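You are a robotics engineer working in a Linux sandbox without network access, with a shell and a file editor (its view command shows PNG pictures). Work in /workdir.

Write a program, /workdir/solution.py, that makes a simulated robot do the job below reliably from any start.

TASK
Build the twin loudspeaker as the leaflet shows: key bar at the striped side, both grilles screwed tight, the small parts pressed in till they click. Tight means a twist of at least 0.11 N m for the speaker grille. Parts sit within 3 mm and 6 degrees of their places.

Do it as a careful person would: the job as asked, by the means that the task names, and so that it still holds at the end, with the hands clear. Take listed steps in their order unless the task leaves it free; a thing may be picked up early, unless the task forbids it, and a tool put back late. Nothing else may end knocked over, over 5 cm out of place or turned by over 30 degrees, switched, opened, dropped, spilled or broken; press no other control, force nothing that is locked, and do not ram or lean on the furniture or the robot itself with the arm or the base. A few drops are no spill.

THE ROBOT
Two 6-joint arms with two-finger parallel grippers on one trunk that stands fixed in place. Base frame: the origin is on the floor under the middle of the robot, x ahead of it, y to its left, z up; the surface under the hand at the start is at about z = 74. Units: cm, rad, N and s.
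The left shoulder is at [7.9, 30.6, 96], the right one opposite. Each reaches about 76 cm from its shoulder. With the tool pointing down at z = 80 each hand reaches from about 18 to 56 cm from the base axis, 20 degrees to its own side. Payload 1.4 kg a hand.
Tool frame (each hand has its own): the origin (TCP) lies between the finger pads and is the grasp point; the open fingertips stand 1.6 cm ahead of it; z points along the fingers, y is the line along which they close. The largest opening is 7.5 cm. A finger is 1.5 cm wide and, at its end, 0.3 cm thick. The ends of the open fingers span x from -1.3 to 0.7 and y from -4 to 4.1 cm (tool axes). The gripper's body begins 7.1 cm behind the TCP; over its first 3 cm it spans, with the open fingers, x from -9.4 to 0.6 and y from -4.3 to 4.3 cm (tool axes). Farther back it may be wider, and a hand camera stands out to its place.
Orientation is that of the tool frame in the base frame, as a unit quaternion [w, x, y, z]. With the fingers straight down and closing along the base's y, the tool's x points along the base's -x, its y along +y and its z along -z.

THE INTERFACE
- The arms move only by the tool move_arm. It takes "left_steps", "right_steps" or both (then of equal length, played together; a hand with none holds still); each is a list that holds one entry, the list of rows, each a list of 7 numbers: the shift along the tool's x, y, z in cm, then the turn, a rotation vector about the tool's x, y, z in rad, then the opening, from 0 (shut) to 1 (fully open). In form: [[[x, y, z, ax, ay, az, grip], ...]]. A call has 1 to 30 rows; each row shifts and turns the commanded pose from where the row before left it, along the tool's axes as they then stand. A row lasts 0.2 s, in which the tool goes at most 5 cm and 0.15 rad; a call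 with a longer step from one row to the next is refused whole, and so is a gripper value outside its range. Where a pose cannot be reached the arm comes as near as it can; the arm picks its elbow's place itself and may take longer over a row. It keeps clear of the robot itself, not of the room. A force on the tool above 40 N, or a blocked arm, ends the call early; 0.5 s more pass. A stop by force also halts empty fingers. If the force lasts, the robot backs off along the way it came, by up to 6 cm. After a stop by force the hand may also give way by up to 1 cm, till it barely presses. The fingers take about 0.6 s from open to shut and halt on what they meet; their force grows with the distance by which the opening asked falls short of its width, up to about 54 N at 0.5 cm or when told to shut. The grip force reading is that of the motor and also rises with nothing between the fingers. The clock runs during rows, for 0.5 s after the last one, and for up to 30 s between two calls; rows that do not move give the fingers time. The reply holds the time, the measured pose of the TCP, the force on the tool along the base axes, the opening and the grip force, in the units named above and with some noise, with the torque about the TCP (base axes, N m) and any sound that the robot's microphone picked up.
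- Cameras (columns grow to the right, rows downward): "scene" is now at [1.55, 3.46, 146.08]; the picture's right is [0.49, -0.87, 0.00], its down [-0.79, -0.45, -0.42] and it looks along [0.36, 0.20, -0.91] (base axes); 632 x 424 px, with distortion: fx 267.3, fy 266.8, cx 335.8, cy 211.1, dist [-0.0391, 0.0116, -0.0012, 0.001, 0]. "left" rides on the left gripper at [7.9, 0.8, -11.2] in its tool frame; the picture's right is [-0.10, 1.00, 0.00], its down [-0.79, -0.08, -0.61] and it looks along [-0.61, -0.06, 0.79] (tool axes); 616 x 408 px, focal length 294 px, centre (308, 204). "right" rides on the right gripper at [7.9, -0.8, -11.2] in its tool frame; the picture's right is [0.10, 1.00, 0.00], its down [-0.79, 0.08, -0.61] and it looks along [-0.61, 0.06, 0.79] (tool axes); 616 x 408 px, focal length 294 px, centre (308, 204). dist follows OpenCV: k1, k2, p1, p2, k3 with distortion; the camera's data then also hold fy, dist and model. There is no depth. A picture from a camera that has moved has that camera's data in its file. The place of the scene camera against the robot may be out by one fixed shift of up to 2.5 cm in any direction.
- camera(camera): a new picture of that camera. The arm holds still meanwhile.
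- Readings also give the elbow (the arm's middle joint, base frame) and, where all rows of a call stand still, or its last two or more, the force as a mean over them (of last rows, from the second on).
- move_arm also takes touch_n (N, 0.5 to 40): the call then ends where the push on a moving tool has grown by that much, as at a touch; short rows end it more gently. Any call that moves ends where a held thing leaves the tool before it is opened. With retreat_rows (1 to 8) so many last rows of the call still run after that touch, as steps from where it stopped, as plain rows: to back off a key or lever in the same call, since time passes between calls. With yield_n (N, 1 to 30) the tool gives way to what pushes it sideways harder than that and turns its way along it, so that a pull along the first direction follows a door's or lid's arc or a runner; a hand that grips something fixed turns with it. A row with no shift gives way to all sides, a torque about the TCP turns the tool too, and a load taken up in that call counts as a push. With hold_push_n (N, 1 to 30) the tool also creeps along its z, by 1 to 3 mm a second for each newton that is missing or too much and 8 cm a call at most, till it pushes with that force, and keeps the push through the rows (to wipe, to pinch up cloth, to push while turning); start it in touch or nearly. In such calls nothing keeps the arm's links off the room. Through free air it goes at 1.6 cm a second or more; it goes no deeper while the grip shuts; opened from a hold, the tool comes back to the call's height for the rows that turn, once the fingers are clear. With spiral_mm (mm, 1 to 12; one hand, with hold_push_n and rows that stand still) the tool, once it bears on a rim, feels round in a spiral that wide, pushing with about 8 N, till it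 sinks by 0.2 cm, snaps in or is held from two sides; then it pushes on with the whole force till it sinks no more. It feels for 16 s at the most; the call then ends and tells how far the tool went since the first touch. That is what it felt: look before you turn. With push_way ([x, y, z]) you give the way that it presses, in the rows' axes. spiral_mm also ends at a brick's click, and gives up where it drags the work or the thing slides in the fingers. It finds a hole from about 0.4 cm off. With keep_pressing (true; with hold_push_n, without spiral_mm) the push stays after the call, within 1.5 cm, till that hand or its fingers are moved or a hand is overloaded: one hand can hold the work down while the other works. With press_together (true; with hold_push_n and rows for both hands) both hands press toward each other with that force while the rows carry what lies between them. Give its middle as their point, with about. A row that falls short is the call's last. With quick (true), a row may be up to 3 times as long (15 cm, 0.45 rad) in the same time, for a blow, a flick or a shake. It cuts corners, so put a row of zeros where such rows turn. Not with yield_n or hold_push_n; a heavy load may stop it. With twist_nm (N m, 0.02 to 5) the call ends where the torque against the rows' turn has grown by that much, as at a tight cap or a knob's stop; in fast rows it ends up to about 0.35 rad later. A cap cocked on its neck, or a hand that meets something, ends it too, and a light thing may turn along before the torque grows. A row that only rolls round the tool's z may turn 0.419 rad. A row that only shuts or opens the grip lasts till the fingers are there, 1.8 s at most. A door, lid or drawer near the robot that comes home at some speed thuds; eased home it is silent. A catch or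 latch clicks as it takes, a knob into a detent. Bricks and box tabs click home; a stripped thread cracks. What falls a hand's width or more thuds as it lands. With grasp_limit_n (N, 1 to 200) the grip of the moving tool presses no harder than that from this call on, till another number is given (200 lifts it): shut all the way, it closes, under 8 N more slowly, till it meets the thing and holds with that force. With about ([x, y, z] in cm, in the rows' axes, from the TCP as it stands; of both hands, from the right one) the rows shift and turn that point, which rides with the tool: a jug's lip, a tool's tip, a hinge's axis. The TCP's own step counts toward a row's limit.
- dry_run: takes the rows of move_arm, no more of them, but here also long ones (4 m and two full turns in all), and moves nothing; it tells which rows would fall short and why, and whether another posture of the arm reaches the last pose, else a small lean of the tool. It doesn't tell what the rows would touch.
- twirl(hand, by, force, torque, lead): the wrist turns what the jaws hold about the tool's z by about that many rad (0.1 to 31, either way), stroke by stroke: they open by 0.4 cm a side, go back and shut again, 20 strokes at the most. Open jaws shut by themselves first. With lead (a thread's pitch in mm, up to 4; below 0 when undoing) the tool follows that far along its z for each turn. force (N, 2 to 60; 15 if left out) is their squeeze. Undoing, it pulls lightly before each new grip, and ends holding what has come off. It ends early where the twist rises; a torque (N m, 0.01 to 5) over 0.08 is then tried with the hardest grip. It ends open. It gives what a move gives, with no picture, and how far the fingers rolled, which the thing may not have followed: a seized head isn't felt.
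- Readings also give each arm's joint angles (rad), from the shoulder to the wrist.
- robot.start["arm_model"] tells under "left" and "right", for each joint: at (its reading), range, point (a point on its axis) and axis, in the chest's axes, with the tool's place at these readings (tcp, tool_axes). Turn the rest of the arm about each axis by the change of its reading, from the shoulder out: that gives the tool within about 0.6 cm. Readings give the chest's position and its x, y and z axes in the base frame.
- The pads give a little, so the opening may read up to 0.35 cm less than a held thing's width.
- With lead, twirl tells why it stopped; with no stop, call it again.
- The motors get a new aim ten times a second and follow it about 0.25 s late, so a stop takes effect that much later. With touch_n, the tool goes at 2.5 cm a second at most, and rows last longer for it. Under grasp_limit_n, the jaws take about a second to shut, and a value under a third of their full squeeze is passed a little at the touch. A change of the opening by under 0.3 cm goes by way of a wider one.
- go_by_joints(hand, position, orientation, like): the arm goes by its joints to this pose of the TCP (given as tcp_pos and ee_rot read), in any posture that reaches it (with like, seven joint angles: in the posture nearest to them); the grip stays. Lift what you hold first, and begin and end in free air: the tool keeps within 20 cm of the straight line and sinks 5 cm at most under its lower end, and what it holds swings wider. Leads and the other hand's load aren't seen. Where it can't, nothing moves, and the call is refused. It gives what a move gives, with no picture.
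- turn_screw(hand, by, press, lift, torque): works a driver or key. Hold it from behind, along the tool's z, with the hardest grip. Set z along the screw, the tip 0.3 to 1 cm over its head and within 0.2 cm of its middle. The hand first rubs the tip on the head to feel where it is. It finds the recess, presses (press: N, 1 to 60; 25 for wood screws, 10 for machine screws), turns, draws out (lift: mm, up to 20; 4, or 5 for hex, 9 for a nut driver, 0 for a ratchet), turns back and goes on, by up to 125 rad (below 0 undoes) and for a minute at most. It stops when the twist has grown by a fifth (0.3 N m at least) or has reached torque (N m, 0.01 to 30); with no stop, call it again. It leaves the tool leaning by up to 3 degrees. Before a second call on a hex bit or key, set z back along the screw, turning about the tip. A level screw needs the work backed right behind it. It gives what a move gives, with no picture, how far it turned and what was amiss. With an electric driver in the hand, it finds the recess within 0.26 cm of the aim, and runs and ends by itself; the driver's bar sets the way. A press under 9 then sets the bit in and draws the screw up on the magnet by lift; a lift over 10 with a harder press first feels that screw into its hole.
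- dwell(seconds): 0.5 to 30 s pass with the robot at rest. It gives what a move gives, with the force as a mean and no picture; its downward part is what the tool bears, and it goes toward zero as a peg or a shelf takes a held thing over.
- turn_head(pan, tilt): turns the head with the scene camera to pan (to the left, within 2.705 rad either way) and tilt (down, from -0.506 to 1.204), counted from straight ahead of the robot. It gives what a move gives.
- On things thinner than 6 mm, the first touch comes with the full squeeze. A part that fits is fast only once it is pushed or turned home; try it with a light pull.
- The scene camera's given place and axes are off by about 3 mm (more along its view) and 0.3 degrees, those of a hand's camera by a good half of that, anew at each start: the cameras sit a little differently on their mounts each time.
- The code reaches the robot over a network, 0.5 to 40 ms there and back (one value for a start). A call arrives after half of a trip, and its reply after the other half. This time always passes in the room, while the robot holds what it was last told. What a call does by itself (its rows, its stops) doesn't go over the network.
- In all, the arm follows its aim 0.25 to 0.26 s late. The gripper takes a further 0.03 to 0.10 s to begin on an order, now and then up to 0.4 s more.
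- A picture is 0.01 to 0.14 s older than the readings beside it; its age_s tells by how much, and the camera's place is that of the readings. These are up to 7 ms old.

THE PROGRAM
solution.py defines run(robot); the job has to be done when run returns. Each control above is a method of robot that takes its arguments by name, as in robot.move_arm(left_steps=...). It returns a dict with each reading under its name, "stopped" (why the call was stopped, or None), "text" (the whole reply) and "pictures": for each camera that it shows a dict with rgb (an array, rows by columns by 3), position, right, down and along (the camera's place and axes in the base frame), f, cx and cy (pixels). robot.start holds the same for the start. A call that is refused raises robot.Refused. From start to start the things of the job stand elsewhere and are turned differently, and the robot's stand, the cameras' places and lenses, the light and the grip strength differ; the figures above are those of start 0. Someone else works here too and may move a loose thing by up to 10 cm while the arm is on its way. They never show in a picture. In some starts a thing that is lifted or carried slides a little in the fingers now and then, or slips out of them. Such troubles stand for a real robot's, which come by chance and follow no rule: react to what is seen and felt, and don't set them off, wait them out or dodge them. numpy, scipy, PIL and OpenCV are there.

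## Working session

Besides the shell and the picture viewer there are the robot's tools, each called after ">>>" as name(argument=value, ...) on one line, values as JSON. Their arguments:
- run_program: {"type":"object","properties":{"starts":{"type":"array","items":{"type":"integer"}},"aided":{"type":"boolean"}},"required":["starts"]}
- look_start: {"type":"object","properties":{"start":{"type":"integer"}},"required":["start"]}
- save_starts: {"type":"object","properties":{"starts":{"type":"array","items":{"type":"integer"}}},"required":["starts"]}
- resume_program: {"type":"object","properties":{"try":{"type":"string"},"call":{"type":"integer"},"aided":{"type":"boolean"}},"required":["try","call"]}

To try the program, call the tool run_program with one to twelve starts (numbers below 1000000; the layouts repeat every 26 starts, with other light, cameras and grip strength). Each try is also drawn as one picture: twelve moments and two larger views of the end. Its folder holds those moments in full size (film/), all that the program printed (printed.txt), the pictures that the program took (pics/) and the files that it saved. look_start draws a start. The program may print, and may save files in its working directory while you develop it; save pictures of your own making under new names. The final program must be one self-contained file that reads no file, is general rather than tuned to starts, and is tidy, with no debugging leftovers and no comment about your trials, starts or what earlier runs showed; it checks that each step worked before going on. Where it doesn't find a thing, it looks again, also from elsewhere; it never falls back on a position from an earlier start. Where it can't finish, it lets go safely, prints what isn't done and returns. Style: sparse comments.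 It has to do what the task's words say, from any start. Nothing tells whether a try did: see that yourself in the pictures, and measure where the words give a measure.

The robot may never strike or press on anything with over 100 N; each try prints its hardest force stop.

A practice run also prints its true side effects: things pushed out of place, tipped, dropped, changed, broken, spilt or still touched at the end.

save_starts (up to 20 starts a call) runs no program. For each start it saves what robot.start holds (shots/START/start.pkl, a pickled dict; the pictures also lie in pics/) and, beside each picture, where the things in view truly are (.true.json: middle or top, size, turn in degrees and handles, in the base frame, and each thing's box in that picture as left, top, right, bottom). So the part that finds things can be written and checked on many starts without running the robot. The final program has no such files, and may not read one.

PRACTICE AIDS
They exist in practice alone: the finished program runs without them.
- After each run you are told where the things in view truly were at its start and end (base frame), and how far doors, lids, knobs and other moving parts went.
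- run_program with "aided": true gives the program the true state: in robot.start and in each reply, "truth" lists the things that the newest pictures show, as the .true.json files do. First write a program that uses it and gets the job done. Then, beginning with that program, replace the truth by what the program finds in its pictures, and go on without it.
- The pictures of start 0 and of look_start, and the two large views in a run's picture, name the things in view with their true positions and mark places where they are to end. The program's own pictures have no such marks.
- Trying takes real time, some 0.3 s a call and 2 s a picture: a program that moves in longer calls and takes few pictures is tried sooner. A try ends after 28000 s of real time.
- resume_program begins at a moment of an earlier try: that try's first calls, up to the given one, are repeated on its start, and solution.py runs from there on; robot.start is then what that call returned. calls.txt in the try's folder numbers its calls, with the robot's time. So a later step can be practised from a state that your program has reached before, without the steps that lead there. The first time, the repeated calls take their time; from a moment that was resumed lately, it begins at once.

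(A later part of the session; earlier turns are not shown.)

>>> resume_program(try="037_start120", call=1238, aided=true)

```text
start 120: the program ran to its end; ended at 1794 s after 25 calls; force stops 0; side effects: none; picture: runs/040_start120/film.png
truly, at the start (base frame, cm): speaker case middle [52.4, 3.5, 76.5], turned -89.0 degrees; battery pack middle [33.8, 46.3, 74.9], turned 8.0 degrees; amplifier board middle [63.2, 27.0, 74.7], turned -119.0 degrees; damping pad middle [65.3, 39.3, 75.0], turned 94.0 degrees; damping pad middle [51.5, 50.4, 75.0], turned -51.0 degrees; baffle plate middle [37.6, 31.4, 74.7], turned -25.0 degrees; speaker driver middle [31.0, 0.8, 75.5], turned 107.0 degrees; speaker driver middle [33.5, -17.0, 75.5], turned 166.0 degrees; radio module middle [51.3, -40.2, 74.7], turned 172.0 degrees; push rivet middle [67.6, 12.0, 75.0], turned 130.0 degrees; push rivet middle [43.2, -28.1, 75.0], turned 14.0 degrees; push rivet middle [63.3, -1.3, 75.0], turned -106.0 degrees; push rivet middle [57.7, -43.0, 75.0], turned -160.0 degrees; speaker grille middle [43.6, -21.6, 74.6], turned -102.0 degrees; speaker grille middle [47.8, -47.6, 74.6], turned 61.0 degrees; tweeter middle [39.4, -0.2, 75.1], turned 14.0 degrees
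truly, at the end (base frame, cm): speaker case middle [35.7, 14.1, 76.5], turned -29.0 degrees; baffle plate middle [35.7, 14.1, 79.1], turned -29.0 degrees; push rivet middle [46.5, 13.1, 78.6], turned 157.0 degrees; push rivet middle [29.2, 22.7, 78.6], turned 83.0 degrees; push rivet middle [42.3, 5.4, 78.6], turned -145.0 degrees; push rivet middle [24.9, 15.0, 78.6], turned -93.0 degrees; speaker grille middle [30.7, 18.2, 79.6], turned 129.0 degrees; speaker grille middle [41.9, 12.0, 79.6], turned -47.0 degrees; tweeter middle [37.3, 17.0, 78.8], turned 34.0 degrees; bass tube middle [35.5, 13.6, 77.8], turned -144.0 degrees; red button middle [29.5, 13.2, 79.8], turned -43.0 degrees; white button middle [32.0, 11.8, 79.8], turned -104.0 degrees; yellow button middle [34.4, 10.5, 79.8], turned 65.0 degrees; volume knob middle [37.9, 8.5, 80.1], turned -138.0 degrees; pin holder middle [54.0, -20.0, 74.6], turned -90.0 degrees
start [('red', [29.5, 13.2, 80.0]), ('whi', [31.9, 11.8, 79.8])] 15 tip [29.725 13.367 79.873] [-0.6 -2.1  3.7] 1.26
eased [('red', [29.5, 13.2, 80.1]), ('whi', [32.0, 11.8, 79.8])] 15 tip [29.734 13.426 80.154] [ 0.4  0.6 -1.3] 1.26
open [('red', [29.5, 13.2, 80.0]), ('whi', [32.0, 11.8, 79.8])] 15 tip [29.748 13.446 80.207] [ 0.1  0.6 -0.3] 2.35
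up [('red', [29.5, 13.2, 80.0]), ('whi', [32.0, 11.8, 79.8])] 15 tip [29.648 13.3   81.545] [-0.1 -1.1 -1.4] 2.35
down [('red', [29.5, 13.2, 80.0]), ('whi', [32.0, 11.8, 79.8])] 15 tip [29.717 13.425 81.114] [-0.5  0.4  1.5] 0.0
press 3 [('red', [29.5, 13.2, 80.0]), ('whi', [32.0, 11.8, 79.8])] 15 tip [29.66  13.283 80.731] [1.7 4.1 4.4] 0.0
  #1252 move_arm heard: snap
press 7 [('red', [29.5, 13.2, 79.8]), ('whi', [32.0, 11.8, 79.8])] 15 tip [29.683 13.3   80.523] [1.6 3.4 7.6] 0.0
press 13 [('red', [29.5, 13.2, 79.8]), ('whi', [32.0, 11.8, 79.8])] 15 tip [29.647 13.25  80.392] [ 2.4  3.5 14. ] 0.0
press 20 [('red', [29.5, 13.2, 79.8]), ('whi', [32.0, 11.8, 79.8])] 15 tip [29.645 13.211 80.259] [ 0.8  2.1 21. ] 0.0
eased [('red', [29.5, 13.2, 79.8]), ('whi', [32.0, 11.8, 79.8])] 15 tip [29.621 13.283 80.737] [3.  4.5 1.4] 0.0
end [('red', [29.5, 13.2, 79.8]), ('whi', [32.0, 11.8, 79.8])] 15 tip [29.661 13.212 86.872] [-2.6 -3.3 -1.6] 3.01
```

```bash
cd /workdir && ls && wc -l src/* && cat mk.sh && cat src/l_handle.py
```

```text
__pycache__
a_.py
aims.py
an.sh
b1.txt
b2.txt
bench.py
cal.py
cal1.py
cal2.py
cal20.pkl
cal25.pkl
cal3.py
cal4.py
col.py
col2.py
crops.py
data.py
depth.py
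dev
e1.py
e2.py
e3.py
e4.py
e5.py
e6.py
e7.py
f1.py
f2.py
f3.py
fit_case.py
fit_finger.py
fit_knob.py
fit_parts.py
fit_pins.py
fit_pins2.py
fit_pins3.py
gap.py
grid.py
idt.py
idw.py
ins.sh
k1.py
k2.py
k3.py
kc.py
kn.py
lagchk.py
lg.sh
lib.py
lv.py
mk.sh
mont.py
off.py
ov.py
p1.py
p2.py
p3.py
padcal.pkl
padcal.py
padcal2.py
pics
pin.py
q1.py
q10.py
q11.py
q12.py
q13.py
q14.py
q15.py
q16.py
q17.py
q2.py
q3.py
q4.py
q5.py
q6.py
q7.py
q8.py
q9.py
runs
seen.py
shots
side.py
solution.py
src
src_036
start0
sub.py
sv.py
t1.py
truths.py
v
zo.py
zz.py
   151 src/a_geom.py
   339 src/b_track.py
    60 src/c_hand.py
   198 src/d_parts.py
    78 src/e_belief.py
   285 src/f_arm.py
   109 src/g_things.py
   219 src/h_find.py
   162 src/i_sight.py
   322 src/j_motion.py
   288 src/k_plan.py
   462 src/l_handle.py
   285 src/m_job.py
  2958 total
#!/bin/bash
# concatenate src (+ an optional dev file that overrides run) into solution.py
cat src/*.py "$@" > solution.py; python -m py_compile solution.py


# ---------------------------------------------------------------- picking, placing and pressing

STEP, TURN_OPENING, THREAD = 0.13, 6.8, 3 * PI


def say(*words, **options):
    pass


class Handler(Planner):
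    def move_to(self, arm, pose, speed=0.5):
        path = arm.line(pose)
        if path is None or not arm.lead(path, speed=speed):
            raise Trouble("the %s arm can't go straight on" % arm.side)

    def recognise(self, view, thing):
        if not (self.confirm(view, thing) if thing.name in SMALL and thing.parent is None else self.observe(view, thing).good):
            raise Lost(thing)

    def see_hosts(self, view, host):
        """Observe the case and what is built into it, up to host."""
        fits = [self.observe(view, t) for t in lineage(host)]
        say("   hosts", fits, [round(f.surprise) for f in fits], end="")
        if max(f.count for f in fits) > 25 and not any(f.good for f in fits) \
                and not any(self.follow(view, t) for t in lineage(host) if t.name in LARGE):
            raise Lost(lineage(host)[0])

    def grasp(self, thing, grip, force):
        arm, up = grip.arm, way_out(thing.pose.R @ grip.onset.R)
        arm.grip = grip.opening / OPEN
        self.travel(arm, (thing.pose @ grip.onset).shifted(3 * up), True)
        view = arm.view()
        if thing.parent is None:
            self.see_large(view)
        else:
            self.see_hosts(view, thing.parent)
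        self.recognise(view, thing)
        point, middle = grip.tool.inv(grip.point), grip.askew(grip.point)
        slack = (grip.opening - grip.width) / 2
        if slack < 0.55:
            high = (thing.pose @ grip.onset).shifted(1.2 * up)
            self.move_to(arm, high)
            arm.settle(high, [0.4 * slack, 0.4 * slack, 0.3], point=point, turn=0.02)
            arm.glide(thing.pose(middle) + 0.25 * up - arm.tool(point), point)
        else:
            self.move_to(arm, (thing.pose @ grip.onset).shifted(0.35 * up))
        within = 0.07 if thing.kind.size < 4 else 0.12
        for again in range(3):
            arm.settle(thing.pose @ grip.onset, within, point=point, turn=0.02)
            if again < 2:
                self.observe(arm.view(), thing)
                if np.abs(arm.tool(point) - thing.pose(middle)).max() < 1.3 * within:
                    break
        miss = arm.tool(point) - thing.pose(middle)
        say("  grip miss", arm.tool.R.T @ miss * 10, end="")
        if norm(miss) > 0.45:
            raise Lost(thing)
        arm.set_grip(0, 6, grasp_limit_n=force)
        say("  width", arm.width, "of", grip.width, arm.reply[arm.side + "_gripper_force"], self.robot.n)
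        if not -0.4 < arm.width - grip.width < 0.3 or arm.width < 0.1:
            arm.set_grip(grip.opening, 3)
            raise Lost(thing)

    def pick(self, thing, grip):
        """The pads centre the thing and square it."""
        arm = grip.arm
        self.failed_grips.append((arm, thing.pose @ grip.onset))
        self.grasp(thing, grip, 50 if thing.kind.mass > 0.1 else 25)
        self.failed_grips.pop()
        thing.attach(arm)
        thing.local = thing.local @ grip.askew
        thing.stir(norm(rotv(grip.askew.R)), 0)
        thing.shape, arm.held, arm.hold, arm.load = thing.kind.shape, thing, grip, thing.kind.mass
        self.belief.loosen(thing.at, [0.04, 0.15, 0.03, 0.03, 0.015, 0.03 * bool(thing.kind.period)])
        local, way = thing.local, grip.tool.R[:, 1]
        rows = [np.r_[0, 1, 0, np.cross(local.R @ grip.point, [0, 1, 0])]]
        miss = [-local(grip.point)[1]]
        for axis in [UP] + [np.cross(UP, way)] * bool(thing.kind.period):
            rows.append(np.r_[0, 0, 0, np.cross(local.R @ axis, [0, 1, 0])])
            miss.append(-(local.R @ axis)[1])
        self.belief.know(self.belief.rows((thing.at, np.array(rows))), np.array(miss), [0.02, 0.015, 0.01][:len(rows)])
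        arm.glide(1.2 * UP, thing.local.p)
        self.belief.loosen(thing.at, [0.03, 0.005, 0.03, 0.005, 0.03, 0.005])

    def let_go(self, arm, opening, host=None, push=0.0):
        """Ease off to a light push, open, and draw straight up."""
        if arm.held:
            arm.unload(host)
        arm.bear(push, [0, 0, TIP])
        arm.set_grip(opening, 3)
        arm.glide(1.2 * UP, [0, 0, TIP])
        self.rise(arm, 1.5)

    def look_held(self, arm, host=None):
        """Look at the held thing, which may have slid between the pads, and at where it goes. Tells whether all is well."""
        view, thing = arm.view(), arm.held
        if host is None:
            self.see_large(view)
        else:
            self.see_hosts(view, host)
        others = self.covers(view, thing.centre, thing.kind.radius, thing)
        fit, kept = thing.sight(view, others, 0.35), self.belief.P.copy()
        if not fit.good or fit.match < 0.75 or fit.surprise > 15:
            for across, swing in ((0.06, 0.12), (0.4, 0.25))[:1 if fit.good else 2]:
                self.belief.loosen(thing.at, [across, 0.01, across, 0.01, swing, 0.01])
                self.belief.loosen_along(thing.at, 0.4 * arm.tool.R[2] * [1, 0, 1])
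                slid = thing.sight(view, others)
                if slid.good and slid.match > max(fit.match + 0.15, 0.55 if fit.good else 0.48):
                    say("   SLID", fit, end="")
                    fit = slid
                    break
            else:
                self.belief.P = kept
        if fit.good:
            thing.accept(view, fit)
        shown, whole = (view.outline(thing.shape, thing.pose, behind)[3].sum() for behind in (others, ()))
        say("   held", fit, "%.0f" % fit.surprise, thing.local.p, np.degrees(rotv(thing.pose.R)), "" if fit.good else "shown %.0f/%.0f" % (shown, whole), self.robot.n)
        return fit.good or shown < 0.65 * whole

    def carry(self, arm, goal, height, host=None):
        """Bring the held thing to a height over its goal, and look."""
        obstacles = self.obstacles()
        pts, room = self.carried_points(arm)
        tool = goal @ arm.held.local.inv
        while height < 8 and self.clearance(tool.shifted(height * UP)(pts), room, obstacles) < 0.9:
            height += 0.5
        q = arm.joints(tool, 0.0)
        if q is None:
            raise Trouble("out of reach")
        self.travel(arm, self.raised(arm, q, height), True)
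        self.look_held(arm, host)

    def set_down(self, arm, place):
        grip, thing = arm.hold, arm.held
        self.carry(arm, place.pose, 2.0)
        foot, level = thing.local(thing.kind.centre * [1, 1, 0]), place.pose @ thing.local.inv
        pts, room = arm.points(grip.width)
        for share in np.linspace(0, 1, 5):
            R = rotm(share * (place.pose @ grip.tool).minus(level)[3:]) @ level.R
            tool = Pose(level(foot) - R @ foot, R)
            tool.p[2] += TABLE - tool(thing.local(thing.kind.hull))[:, 2].min() if share else 0
            spare = (tool(pts)[:, 2] - room).min() - TABLE
            if spare > -0.12:
                break
        tool.p[2] += max(-spare - 0.1, 0)
        self.move_to(arm, tool.shifted(0.5 * UP))
        arm.settle(tool.shifted(0.3 * UP), [0.4, 0.4, 0.15], point=foot, turn=0.012)
        arm.glide((tool(foot)[2] - arm.tool(foot)[2] - 0.3) * UP, foot)
        say('  set down', (arm.tool(foot) - tool(foot)) * 10, np.degrees(rotv(thing.pose.R @ place.pose.R.T)))
        self.let_go(arm, place.opening)
        turn = wrap(heading(thing.pose.R @ grip.tool.R) - heading(place.pose.R @ grip.tool.R))
        thing.put(thing.kind.resting(*thing.centre[:2], rz(turn) @ place.pose.R), 0.3)
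        self.recognise(arm.view(), thing)

    def look_past(self, arm, over, host):
        """A large part hides where it goes, so hold it aside, to the left and right, and look."""
        pts, room = self.carried_points(arm)
        for side in (2.5, -2.5):
            for back in (3.5, 2.0, 0.0):
                pose = over.shifted(side * over.R[:, 1] + back * unit(over.R[:, 0] * [1, 1, 0]))
                if arm.line(pose) and self.clearance(pose(pts), room, self.obstacles()) > 0.6:
                    self.move_to(arm, pose)
                    self.look_held(arm, host)
                    break

    def lay_in(self, arm, host, local):
        """Lead a plate corner first into its seat, up against both walls, and lay it down."""
        def spot(height, inset):
            return host.pose(local(corner + [-side * inset, inset, height]))

        def tool(pose, height, inset):
            return (host.pose @ pose @ thing.local.inv).shifted(spot(height, inset) - spot(0, 0))

        thing = arm.held
        for side in (1, -1, 1, -1):
            corner = np.array([10.94 * side, -5.44, 0])
            tipped = local @ Pose(corner, rotm([0.046, 0.023 * side, 0])) @ Pose(-corner)
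            for again in range(2):
                point, q = thing.local(corner), arm.joints(tool(tipped, 0.33, -0.11), 0.0)
                if q is None:
                    raise Trouble("out of reach")
                q[SMOOTH] += np.linalg.solve(arm.leverage(q, point)[:3, SMOOTH], spot(1.0, 0.25) - spot(0.33, -0.11))
                if not again:
                    self.move_to(arm, arm.model(q)[0], 0.25)
                arm.settle(arm.model(q)[0], [0.1, 0.1, 0.15], point=point, turn=np.array([0.01, 0.01, 0.007]))
                if not again and not self.look_held(arm, host):
                    raise Trouble("the %s has shifted in the fingers" % thing.name)
            for height, inset in ((0.33, 0.25), (0.33, -0.28), (-0.05, -0.28)):
                arm.glide(spot(height, inset) - thing.pose(corner), point)
                say("  corner", (local.inv(host.pose.inv(thing.pose(corner))) - corner) * [-10 * side, 10, 10], np.degrees((host.pose.inv @ thing.pose).minus(local)[3:]), self.robot.n)
            self.move_to(arm, tool(local, -0.1, -0.15), 0.15)
            arm.bear(2, thing.local.p)
            off = (host.pose.inv @ thing.pose).minus(local)
            say("  laid", off[:3] * 10, np.degrees(off[3:]), arm.force, self.robot.n)
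            if off[2] + 10.94 * abs(off[4]) + 5.44 * abs(off[3]) < 0.38:
                return
            self.move_to(arm, tool(local, 1.4, 0), 0.25)
            host.stir(0.1, 0.008)
            self.look_held(arm, host)
        raise Trouble("the %s doesn't go in" % thing.name)

    def enter(self, arm, place, seat, local):
        """Lead the held thing into its seat as far as the fingers let it."""
        thing, host, clicks = arm.held, seat.host, arm.clicks

        def goal(height):
            return (host.pose @ local @ thing.local.inv).shifted(height * UP)

        def miss():
            return thing.pose.minus(host.pose @ local)

        def gone_in(force):
            """The readings run ahead of the hand by 0.3 mm for each newton that it presses."""
            return arm.clicks > clicks or miss()[2] < seat.depth - min(0.35, 0.5 * (seat.depth - low)) - 0.03 * force

        self.carry(arm, host.pose @ local, seat.depth + 1.5, host)
        if norm(thing.local.inv.minus(arm.hold.tool) * [1, 1, 1, 4, 4, 4]) > 0.6:
            arm.hold.tool = thing.local.inv
            anew = self.place(arm.hold, host.pose @ local, self.obstacles(thing), seat.short + 0.1)
            if anew is None or pitch_of(goal(0).R) > seat.lean + 0.4:
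                raise Trouble("the %s has shifted in the fingers" % thing.name)
            place.short, place.opening = anew.short, anew.opening
        if thing.name in LARGE:
            self.look_past(arm, goal(seat.depth + 0.9), host)
            return self.lay_in(arm, host, local)
        low = max(seat.depth - 0.75, place.short - 0.15)
        fine, lean = np.clip(0.7 * seat.play, 0.05, 0.1), 0.022 if thing.kind.size < 4.5 else 0.012
        turn = np.array([lean, lean, np.clip(0.5 * seat.play / thing.kind.radius, 0.005, 0.02) if thing.kind.period else 0.1])
        self.move_to(arm, goal(seat.depth + 0.6))
        away = unit((place.pose.p - arm.tool(arm.mount.p)) * [1, 1, 0])
        for aside in np.outer([0, 0, -0.12, 0.12, -0.24, 0.24], away):
            for again in range(3):
                arm.settle(goal(seat.depth + 0.25).shifted(aside), [fine, fine, 0.11], point=thing.local.p, turn=turn)
                if again < 2:
                    seen = self.look_held(arm, host)
                    if again and not seen:
                        raise Trouble("the %s has shifted in the fingers" % thing.name)
                    if seen and np.abs(miss()[:2] - aside[:2]).max() < 1.2 * fine and (np.abs(miss()[3:]) < 1.3 * turn).all():
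                        break
            say("  aligned", miss()[:3] * 10, np.degrees(miss()[3:]), self.robot.n)
            arm.glide(low * UP + aside - miss()[:3], thing.local.p)
            say("  lowered", miss()[:3] * 10, np.degrees(miss()[3:]), "to", low * 10, self.robot.n)
            for force in (0, 4, 7) if seat.press else (0, 3.5):
                if force:
                    arm.bear(force, thing.local.p)
                    say("  urged", force, miss()[:3] * 10, self.robot.n)
                inside = place.short > seat.depth - 0.3 or gone_in(force)
                if inside:
                    break
            else:
                arm.bear(0.5, thing.local.p)
                self.belief.loosen(thing.at, [0.03, 0.005, 0.03, 0.005, 0.005, 0.005])
                lineage(host)[0].stir(0.04, 0.003)
                self.look_held(arm, host)
                inside = gone_in(2)
            if inside:
                if miss()[2] > place.short + 0.9:
                    self.move_to(arm, goal(place.short + 0.3).shifted(miss()[:3] * [0.5, 0.5, 0]), 0.15)
                if low > place.short and miss()[2] > place.short + 0.1 * bool(force):
                    arm.glide((place.short - 0.2 - miss()[2]) * UP, thing.local.p)
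                    say("  down", miss()[:3] * 10, np.degrees(miss()[3:]), self.robot.n)
                return
            if seat.play < 0.1 and 0 < miss()[2] - seat.depth < 0.4:
                self.belief.loosen_along(thing.at, 0.15 * unit(thing.local.p - arm.mount.p))
                self.belief.know((thing.errors() - carried(host.pose.p, thing.pose.p) @ host.errors())[2:3],
                                 [seat.depth - miss()[2]], [0.05])
            say("  blocked", miss()[:3] * 10, np.degrees(miss()[3:]), self.robot.n)
            arm.glide((seat.depth + 0.35 - miss()[2]) * UP, thing.local.p)
        raise Trouble("the %s doesn't go in" % thing.name)

    def insert(self, arm, place, seat):
        """Leave the held thing in its seat: a grille with a first turn, a part that clicks in pushed as far as the fingers go."""
        thing, clicks = arm.held, arm.clicks
        thing.home = seat.host.pose.inv @ place.pose
        self.enter(arm, place, seat, thing.home)
        for force in (3,) if not seat.press or place.short > 0.05 else (6, 12, 18):
            if arm.clicks == clicks:
                arm.bear(force, thing.local.p)
                say("  bore", force, thing.pose.minus(seat.host.pose @ thing.home)[:3] * 10, arm.force, self.robot.n)
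        if seat.thread:
            thing.turned = self.stroke(arm, thing, 1, most=9)[0]
        else:
            self.let_go(arm, place.opening, seat.host, 3.0 * (arm.clicks > clicks))
        thing.clicked = arm.clicks > clicks
        thing.shape = SEATED.get(thing.name, thing.shape)

    def make_fast(self, arm, thing, seat):
        """Screw or press home a part that lies in its seat, and check it."""
        if seat.thread:
            arm = self.screw(thing, seat)
        for again in range(3 * bool(seat.press)):
            if not thing.clicked:
                self.check_seated(arm, thing, seat, 0.6 * seat.depth)
            elif again:
                break
            arm = self.press(thing, seat)
        if seat.press and not thing.clicked:
            raise Trouble("the %s doesn't click" % thing.name)
        self.check_seated(arm, thing, seat)

    def locate(self, thing):
        """Pin down a part on the case by looking from several sides."""
        eyes, good = [], 0
        self.belief.reset(thing.at, [0.4, 0.4, 0.5, 0.15, 0.15, 0.15 * bool(thing.kind.period) + 0.01])
        while good < 3:
            view = len(eyes) < 5 and self.look_at(thing.centre, 16 + thing.kind.size / 2, eyes, thing)
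            if not view:
                raise Lost(thing)
            eyes.append(view.cam.p)
            self.see_hosts(view, thing.parent)
            if not good:
                others, matches, starts = self.covers(view, thing.centre, thing.kind.radius, thing), [], (thing.local, thing.home)
                for thing.local in starts:
                    matches.append(thing.sight(view, others).match)
                thing.local = starts[np.argmax(matches)]
            fit = self.observe(view, thing, 0.5)
            good += fit.good
            say("  locate", fit, thing.local.p, np.degrees(rotv(thing.local.R)), self.robot.n)

    @staticmethod
    def in_line(thing, proud, local=None):
        local = local or thing.local
        off = local.minus(thing.home)
        angle = norm(off[3:]) if thing.kind.period else local.tilt
        return norm(off[:2]) < 0.25 and off[2] < 0.22 + proud and angle < 0.085 + 0.12 / thing.kind.size + 0.2 * proud

    def check_seated(self, arm, thing, seat, proud=0.0):
        """See that a part lies in its seat, or in line with it and so much higher at the most."""
        view, fits, local = arm.view() if arm else self.look_at(thing.centre, 20, thing=thing), [], thing.home
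        if view is None:
            raise Lost(thing)
        swing = 1 / thing.kind.radius if thing.kind.period else 0.01
        snug = [0.6 * seat.play, 0.6 * seat.play, 0.04 + 0.4 * proud, 0.008 + 0.03 * proud, 0.008 + 0.03 * proud, 0.6 * seat.play * swing]
        lineage(seat.host)[0].stir(0.08, 0.006)
        self.see_hosts(view, seat.host)
        thing.local = local.shifted((0.4 * proud - seat.thread) * UP)
        for sigma in ([0.3, 0.3, 0.4, 0.08, 0.08, 0.3 * swing], snug):
            self.belief.reset(thing.at, sigma)
            fits.append(thing.sight(view, self.covers(view, thing.centre, thing.kind.radius, thing), 0.4))
        say("  seated?", fits, [round(f.surprise) for f in fits], [((seat.host.pose.inv @ f.pose).minus(local) * [10, 10, 10, 57, 57, 57]).round(1) for f in fits], self.robot.n)
        seen = seat.host.pose.inv @ fits[0].pose
        if thing.clicked or fits[1].good and fits[0].match - fits[1].match < (0.12 if self.in_line(thing, proud, seen) else 0.03):
            return thing.accept(view, fits[1]) if proud and fits[1].good else None
        if fits[0].good:
            thing.local = seen
        self.locate(thing)
        if not self.in_line(thing, proud):
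            raise Trouble("the %s sits askew" % thing.name)

    def press(self, thing, seat):
        """Push a part home with the fingertips."""
        height, span = seat.press
        spot, obstacles, options = thing.pose([0, 0, height]), self.obstacles(thing), []
        for arm in self.arms:
            for turn in (heading(arm.tool.R), *(bearing(arm, spot)[0] + np.array(TURNS))):
                for pitch in (0.08, 0.17, 0.32, 0.46, 0.6):
                    point = np.array([np.interp(pitch, [0.08, 0.25], [0.07, 0.45]), 0, 1.54])
                    R = stance(turn, pitch)
                    tool = Pose(spot - R @ point, R)
                    cost = self.strain(arm, tool) + 0.3 * norm(tool.minus(arm.tool)[3:]) + (arm not in self.unparked)
                    options.append((cost, arm, tool, point))
        for cost, arm, tool, point in sorted(options, key=lambda o: o[0]):
            if cost < np.inf and self.hand_gap(arm, tool.shifted(-0.2 * UP), span, obstacles) > 0.1:
                break
        else:
            raise Trouble("no way to press the " + thing.name)
        arm.grip, clicks = span / OPEN, arm.clicks - thing.clicked
        if norm(tool.minus(arm.tool) * [1, 1, 0.5, 5, 5, 5]) > 3:
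            self.travel(arm, tool.shifted(2.5 * UP), True)
            view = arm.view()
            self.see_hosts(view, seat.host)
            self.observe(view, thing)
        else:
            arm.set_grip(span, 3)
        tool = Pose(thing.pose([0, 0, height]) - tool.R @ point, tool.R)
        self.move_to(arm, tool.shifted(0.6 * UP))
        arm.settle(tool.shifted(0.4 * UP), [0.08, 0.08, 0.2], point=point, turn=0.03)
        arm.glide(tool(point) - arm.tool(point) - 0.35 * UP, point)
        for force in (2, 7, 13, 20, 27):
            if arm.clicks <= clicks or force <= (13 if thing.clicked else 7):
                low = seat.pose([0, 0, height])[2] - arm.tool(point)[2]
                if force == 7 and low < -0.2:
                    arm.glide((low - 0.3) * UP, point)
                arm.bear(force, point)
                say("  pressed", force, (arm.tool(point) - seat.pose([0, 0, height])) * 10, arm.force, self.robot.n)
        arm.bear(0, point)
        arm.grip = 3 / OPEN
        self.rise(arm, 2.5)
        thing.clicked = arm.clicks > clicks
        return arm

    def sweep(self, arm, tool, thing, way, obstacles):
        """Readings that turn the tool about a grille's axis, clockwise for way 1, as far as the hand is free."""
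        axis, out = thing.pose.p, []
        for angle in np.arange(20) * STEP:
            pose = Pose(axis, rz(-way * angle)) @ Pose(-axis) @ tool
            q = arm.joints(pose, 0.06)
            if q is None or out and self.hand_gap(arm, pose, TURN_OPENING, obstacles) < 0.12:
                break
            out.append(q)
        return out

    def turning_grip(self, thing, way):
        point, _, width, reach = thing.kind.grips[0]
        spot, obstacles, best = thing.pose(point), self.obstacles(thing), (np.inf, None)
        for arm in self.arms:
            for pitch in (0, 0.17, 0.32):
                for turn in np.arange(-2.0, 2.01, STEP):
                    R = stance(bearing(arm, spot)[0] + turn, pitch)
                    tool = Pose(spot - R @ [0.05 + 0.25 * np.sin(pitch), 0, reach], R)
                    cost = 0.4 * self.strain(arm, tool) + 3 * pitch + 0.3 * (arm not in self.unparked)
                    if cost - 20 * STEP < best[0] and self.hand_gap(arm, tool, TURN_OPENING, obstacles) > 0.17:
                        steps = len(self.sweep(arm, tool, thing, way, obstacles))
                        if steps > 3 and cost - steps * STEP < best[0]:
                            best = cost - steps * STEP, Grip(arm, thing.pose.inv @ tool, point, width, 0)
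        if best[1] is None:
            raise Trouble("no room to turn the grille")
        best[1].opening = TURN_OPENING
        return best[1]

    def stroke(self, arm, thing, way, fine=False, most=20):
        """Turn the gripped grille, and let go. Tells how far it went and whether it has come tight."""
        path, point = self.sweep(arm, arm.tool, thing, way, self.obstacles(thing))[:most], arm.tool.inv(thing.centre)
        aims = [arm.neutral(b) + np.clip((b - a) / np.radians(0.1), -1, 1) * arm.friction(b) + arm.spring(b, -3 * (1 + way) / 2 * UP, point)
                for a, b in zip(path, path[1:])]
        done, tight, twists = 0, False, thing.twists
        while done < len(aims) and not tight:
            leg = aims[done:done + (1 if fine else 3)]
            done += len(leg)
            if not arm.play(leg, speed=0.4):
                break
            twists.append(way * arm.twist)
            extra = np.array(twists[-3:]) - np.median(twists[:-3] or twists)
            tight = way > 0 and len(twists) > 5 and (extra.min() > 0.1 and extra.mean() > 0.15 or extra[1:].min() > 0.26)
        say("  stroke %.0f" % np.degrees(done * STEP), np.array(twists[-12:]), arm.width, self.robot.n)
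        self.let_go(arm, TURN_OPENING, self.named("baffle")[0])
        self.named("case")[0].stir(*((0.25, 0.03) if tight else (0.06, 0.005)))
        return done * STEP, tight

    def screw(self, thing, seat):
        """Turn a grille on its collar till its twist rises. The pads slip before the case turns. Tells the last hand at it."""
        stalls = 0
        while thing.turned < THREAD + 5 and stalls < 2:
            thing.local = thing.home.shifted(-seat.thread * min(thing.turned / THREAD, 1) * UP)
            self.belief.reset(thing.at, [0.06, 0.06, 0.06, 0.01, 0.01, 0.001])
            grip = self.turning_grip(thing, 1)
            self.grasp(thing, grip, 13 if thing.turned < THREAD + 1.2 and not stalls else 19)
            more, tight = self.stroke(grip.arm, thing, 1, fine=thing.turned > THREAD - 2.6)
            thing.turned += max(more, STEP)
            say("  turned %.0f" % np.degrees(thing.turned), tight)
            if tight and thing.turned > THREAD - 1.5:
                return grip.arm
            stalls += tight
        thing.turned = min(thing.turned, THREAD) + 1
        while thing.turned > 0:
            grip = self.turning_grip(thing, -1)
            self.grasp(thing, grip, 25)
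            thing.turned -= max(self.stroke(grip.arm, thing, -1)[0], STEP)
        thing.local, thing.turned, thing.twists = thing.home, 0.0, []
        raise Trouble("the grille's thread hasn't taken")
```

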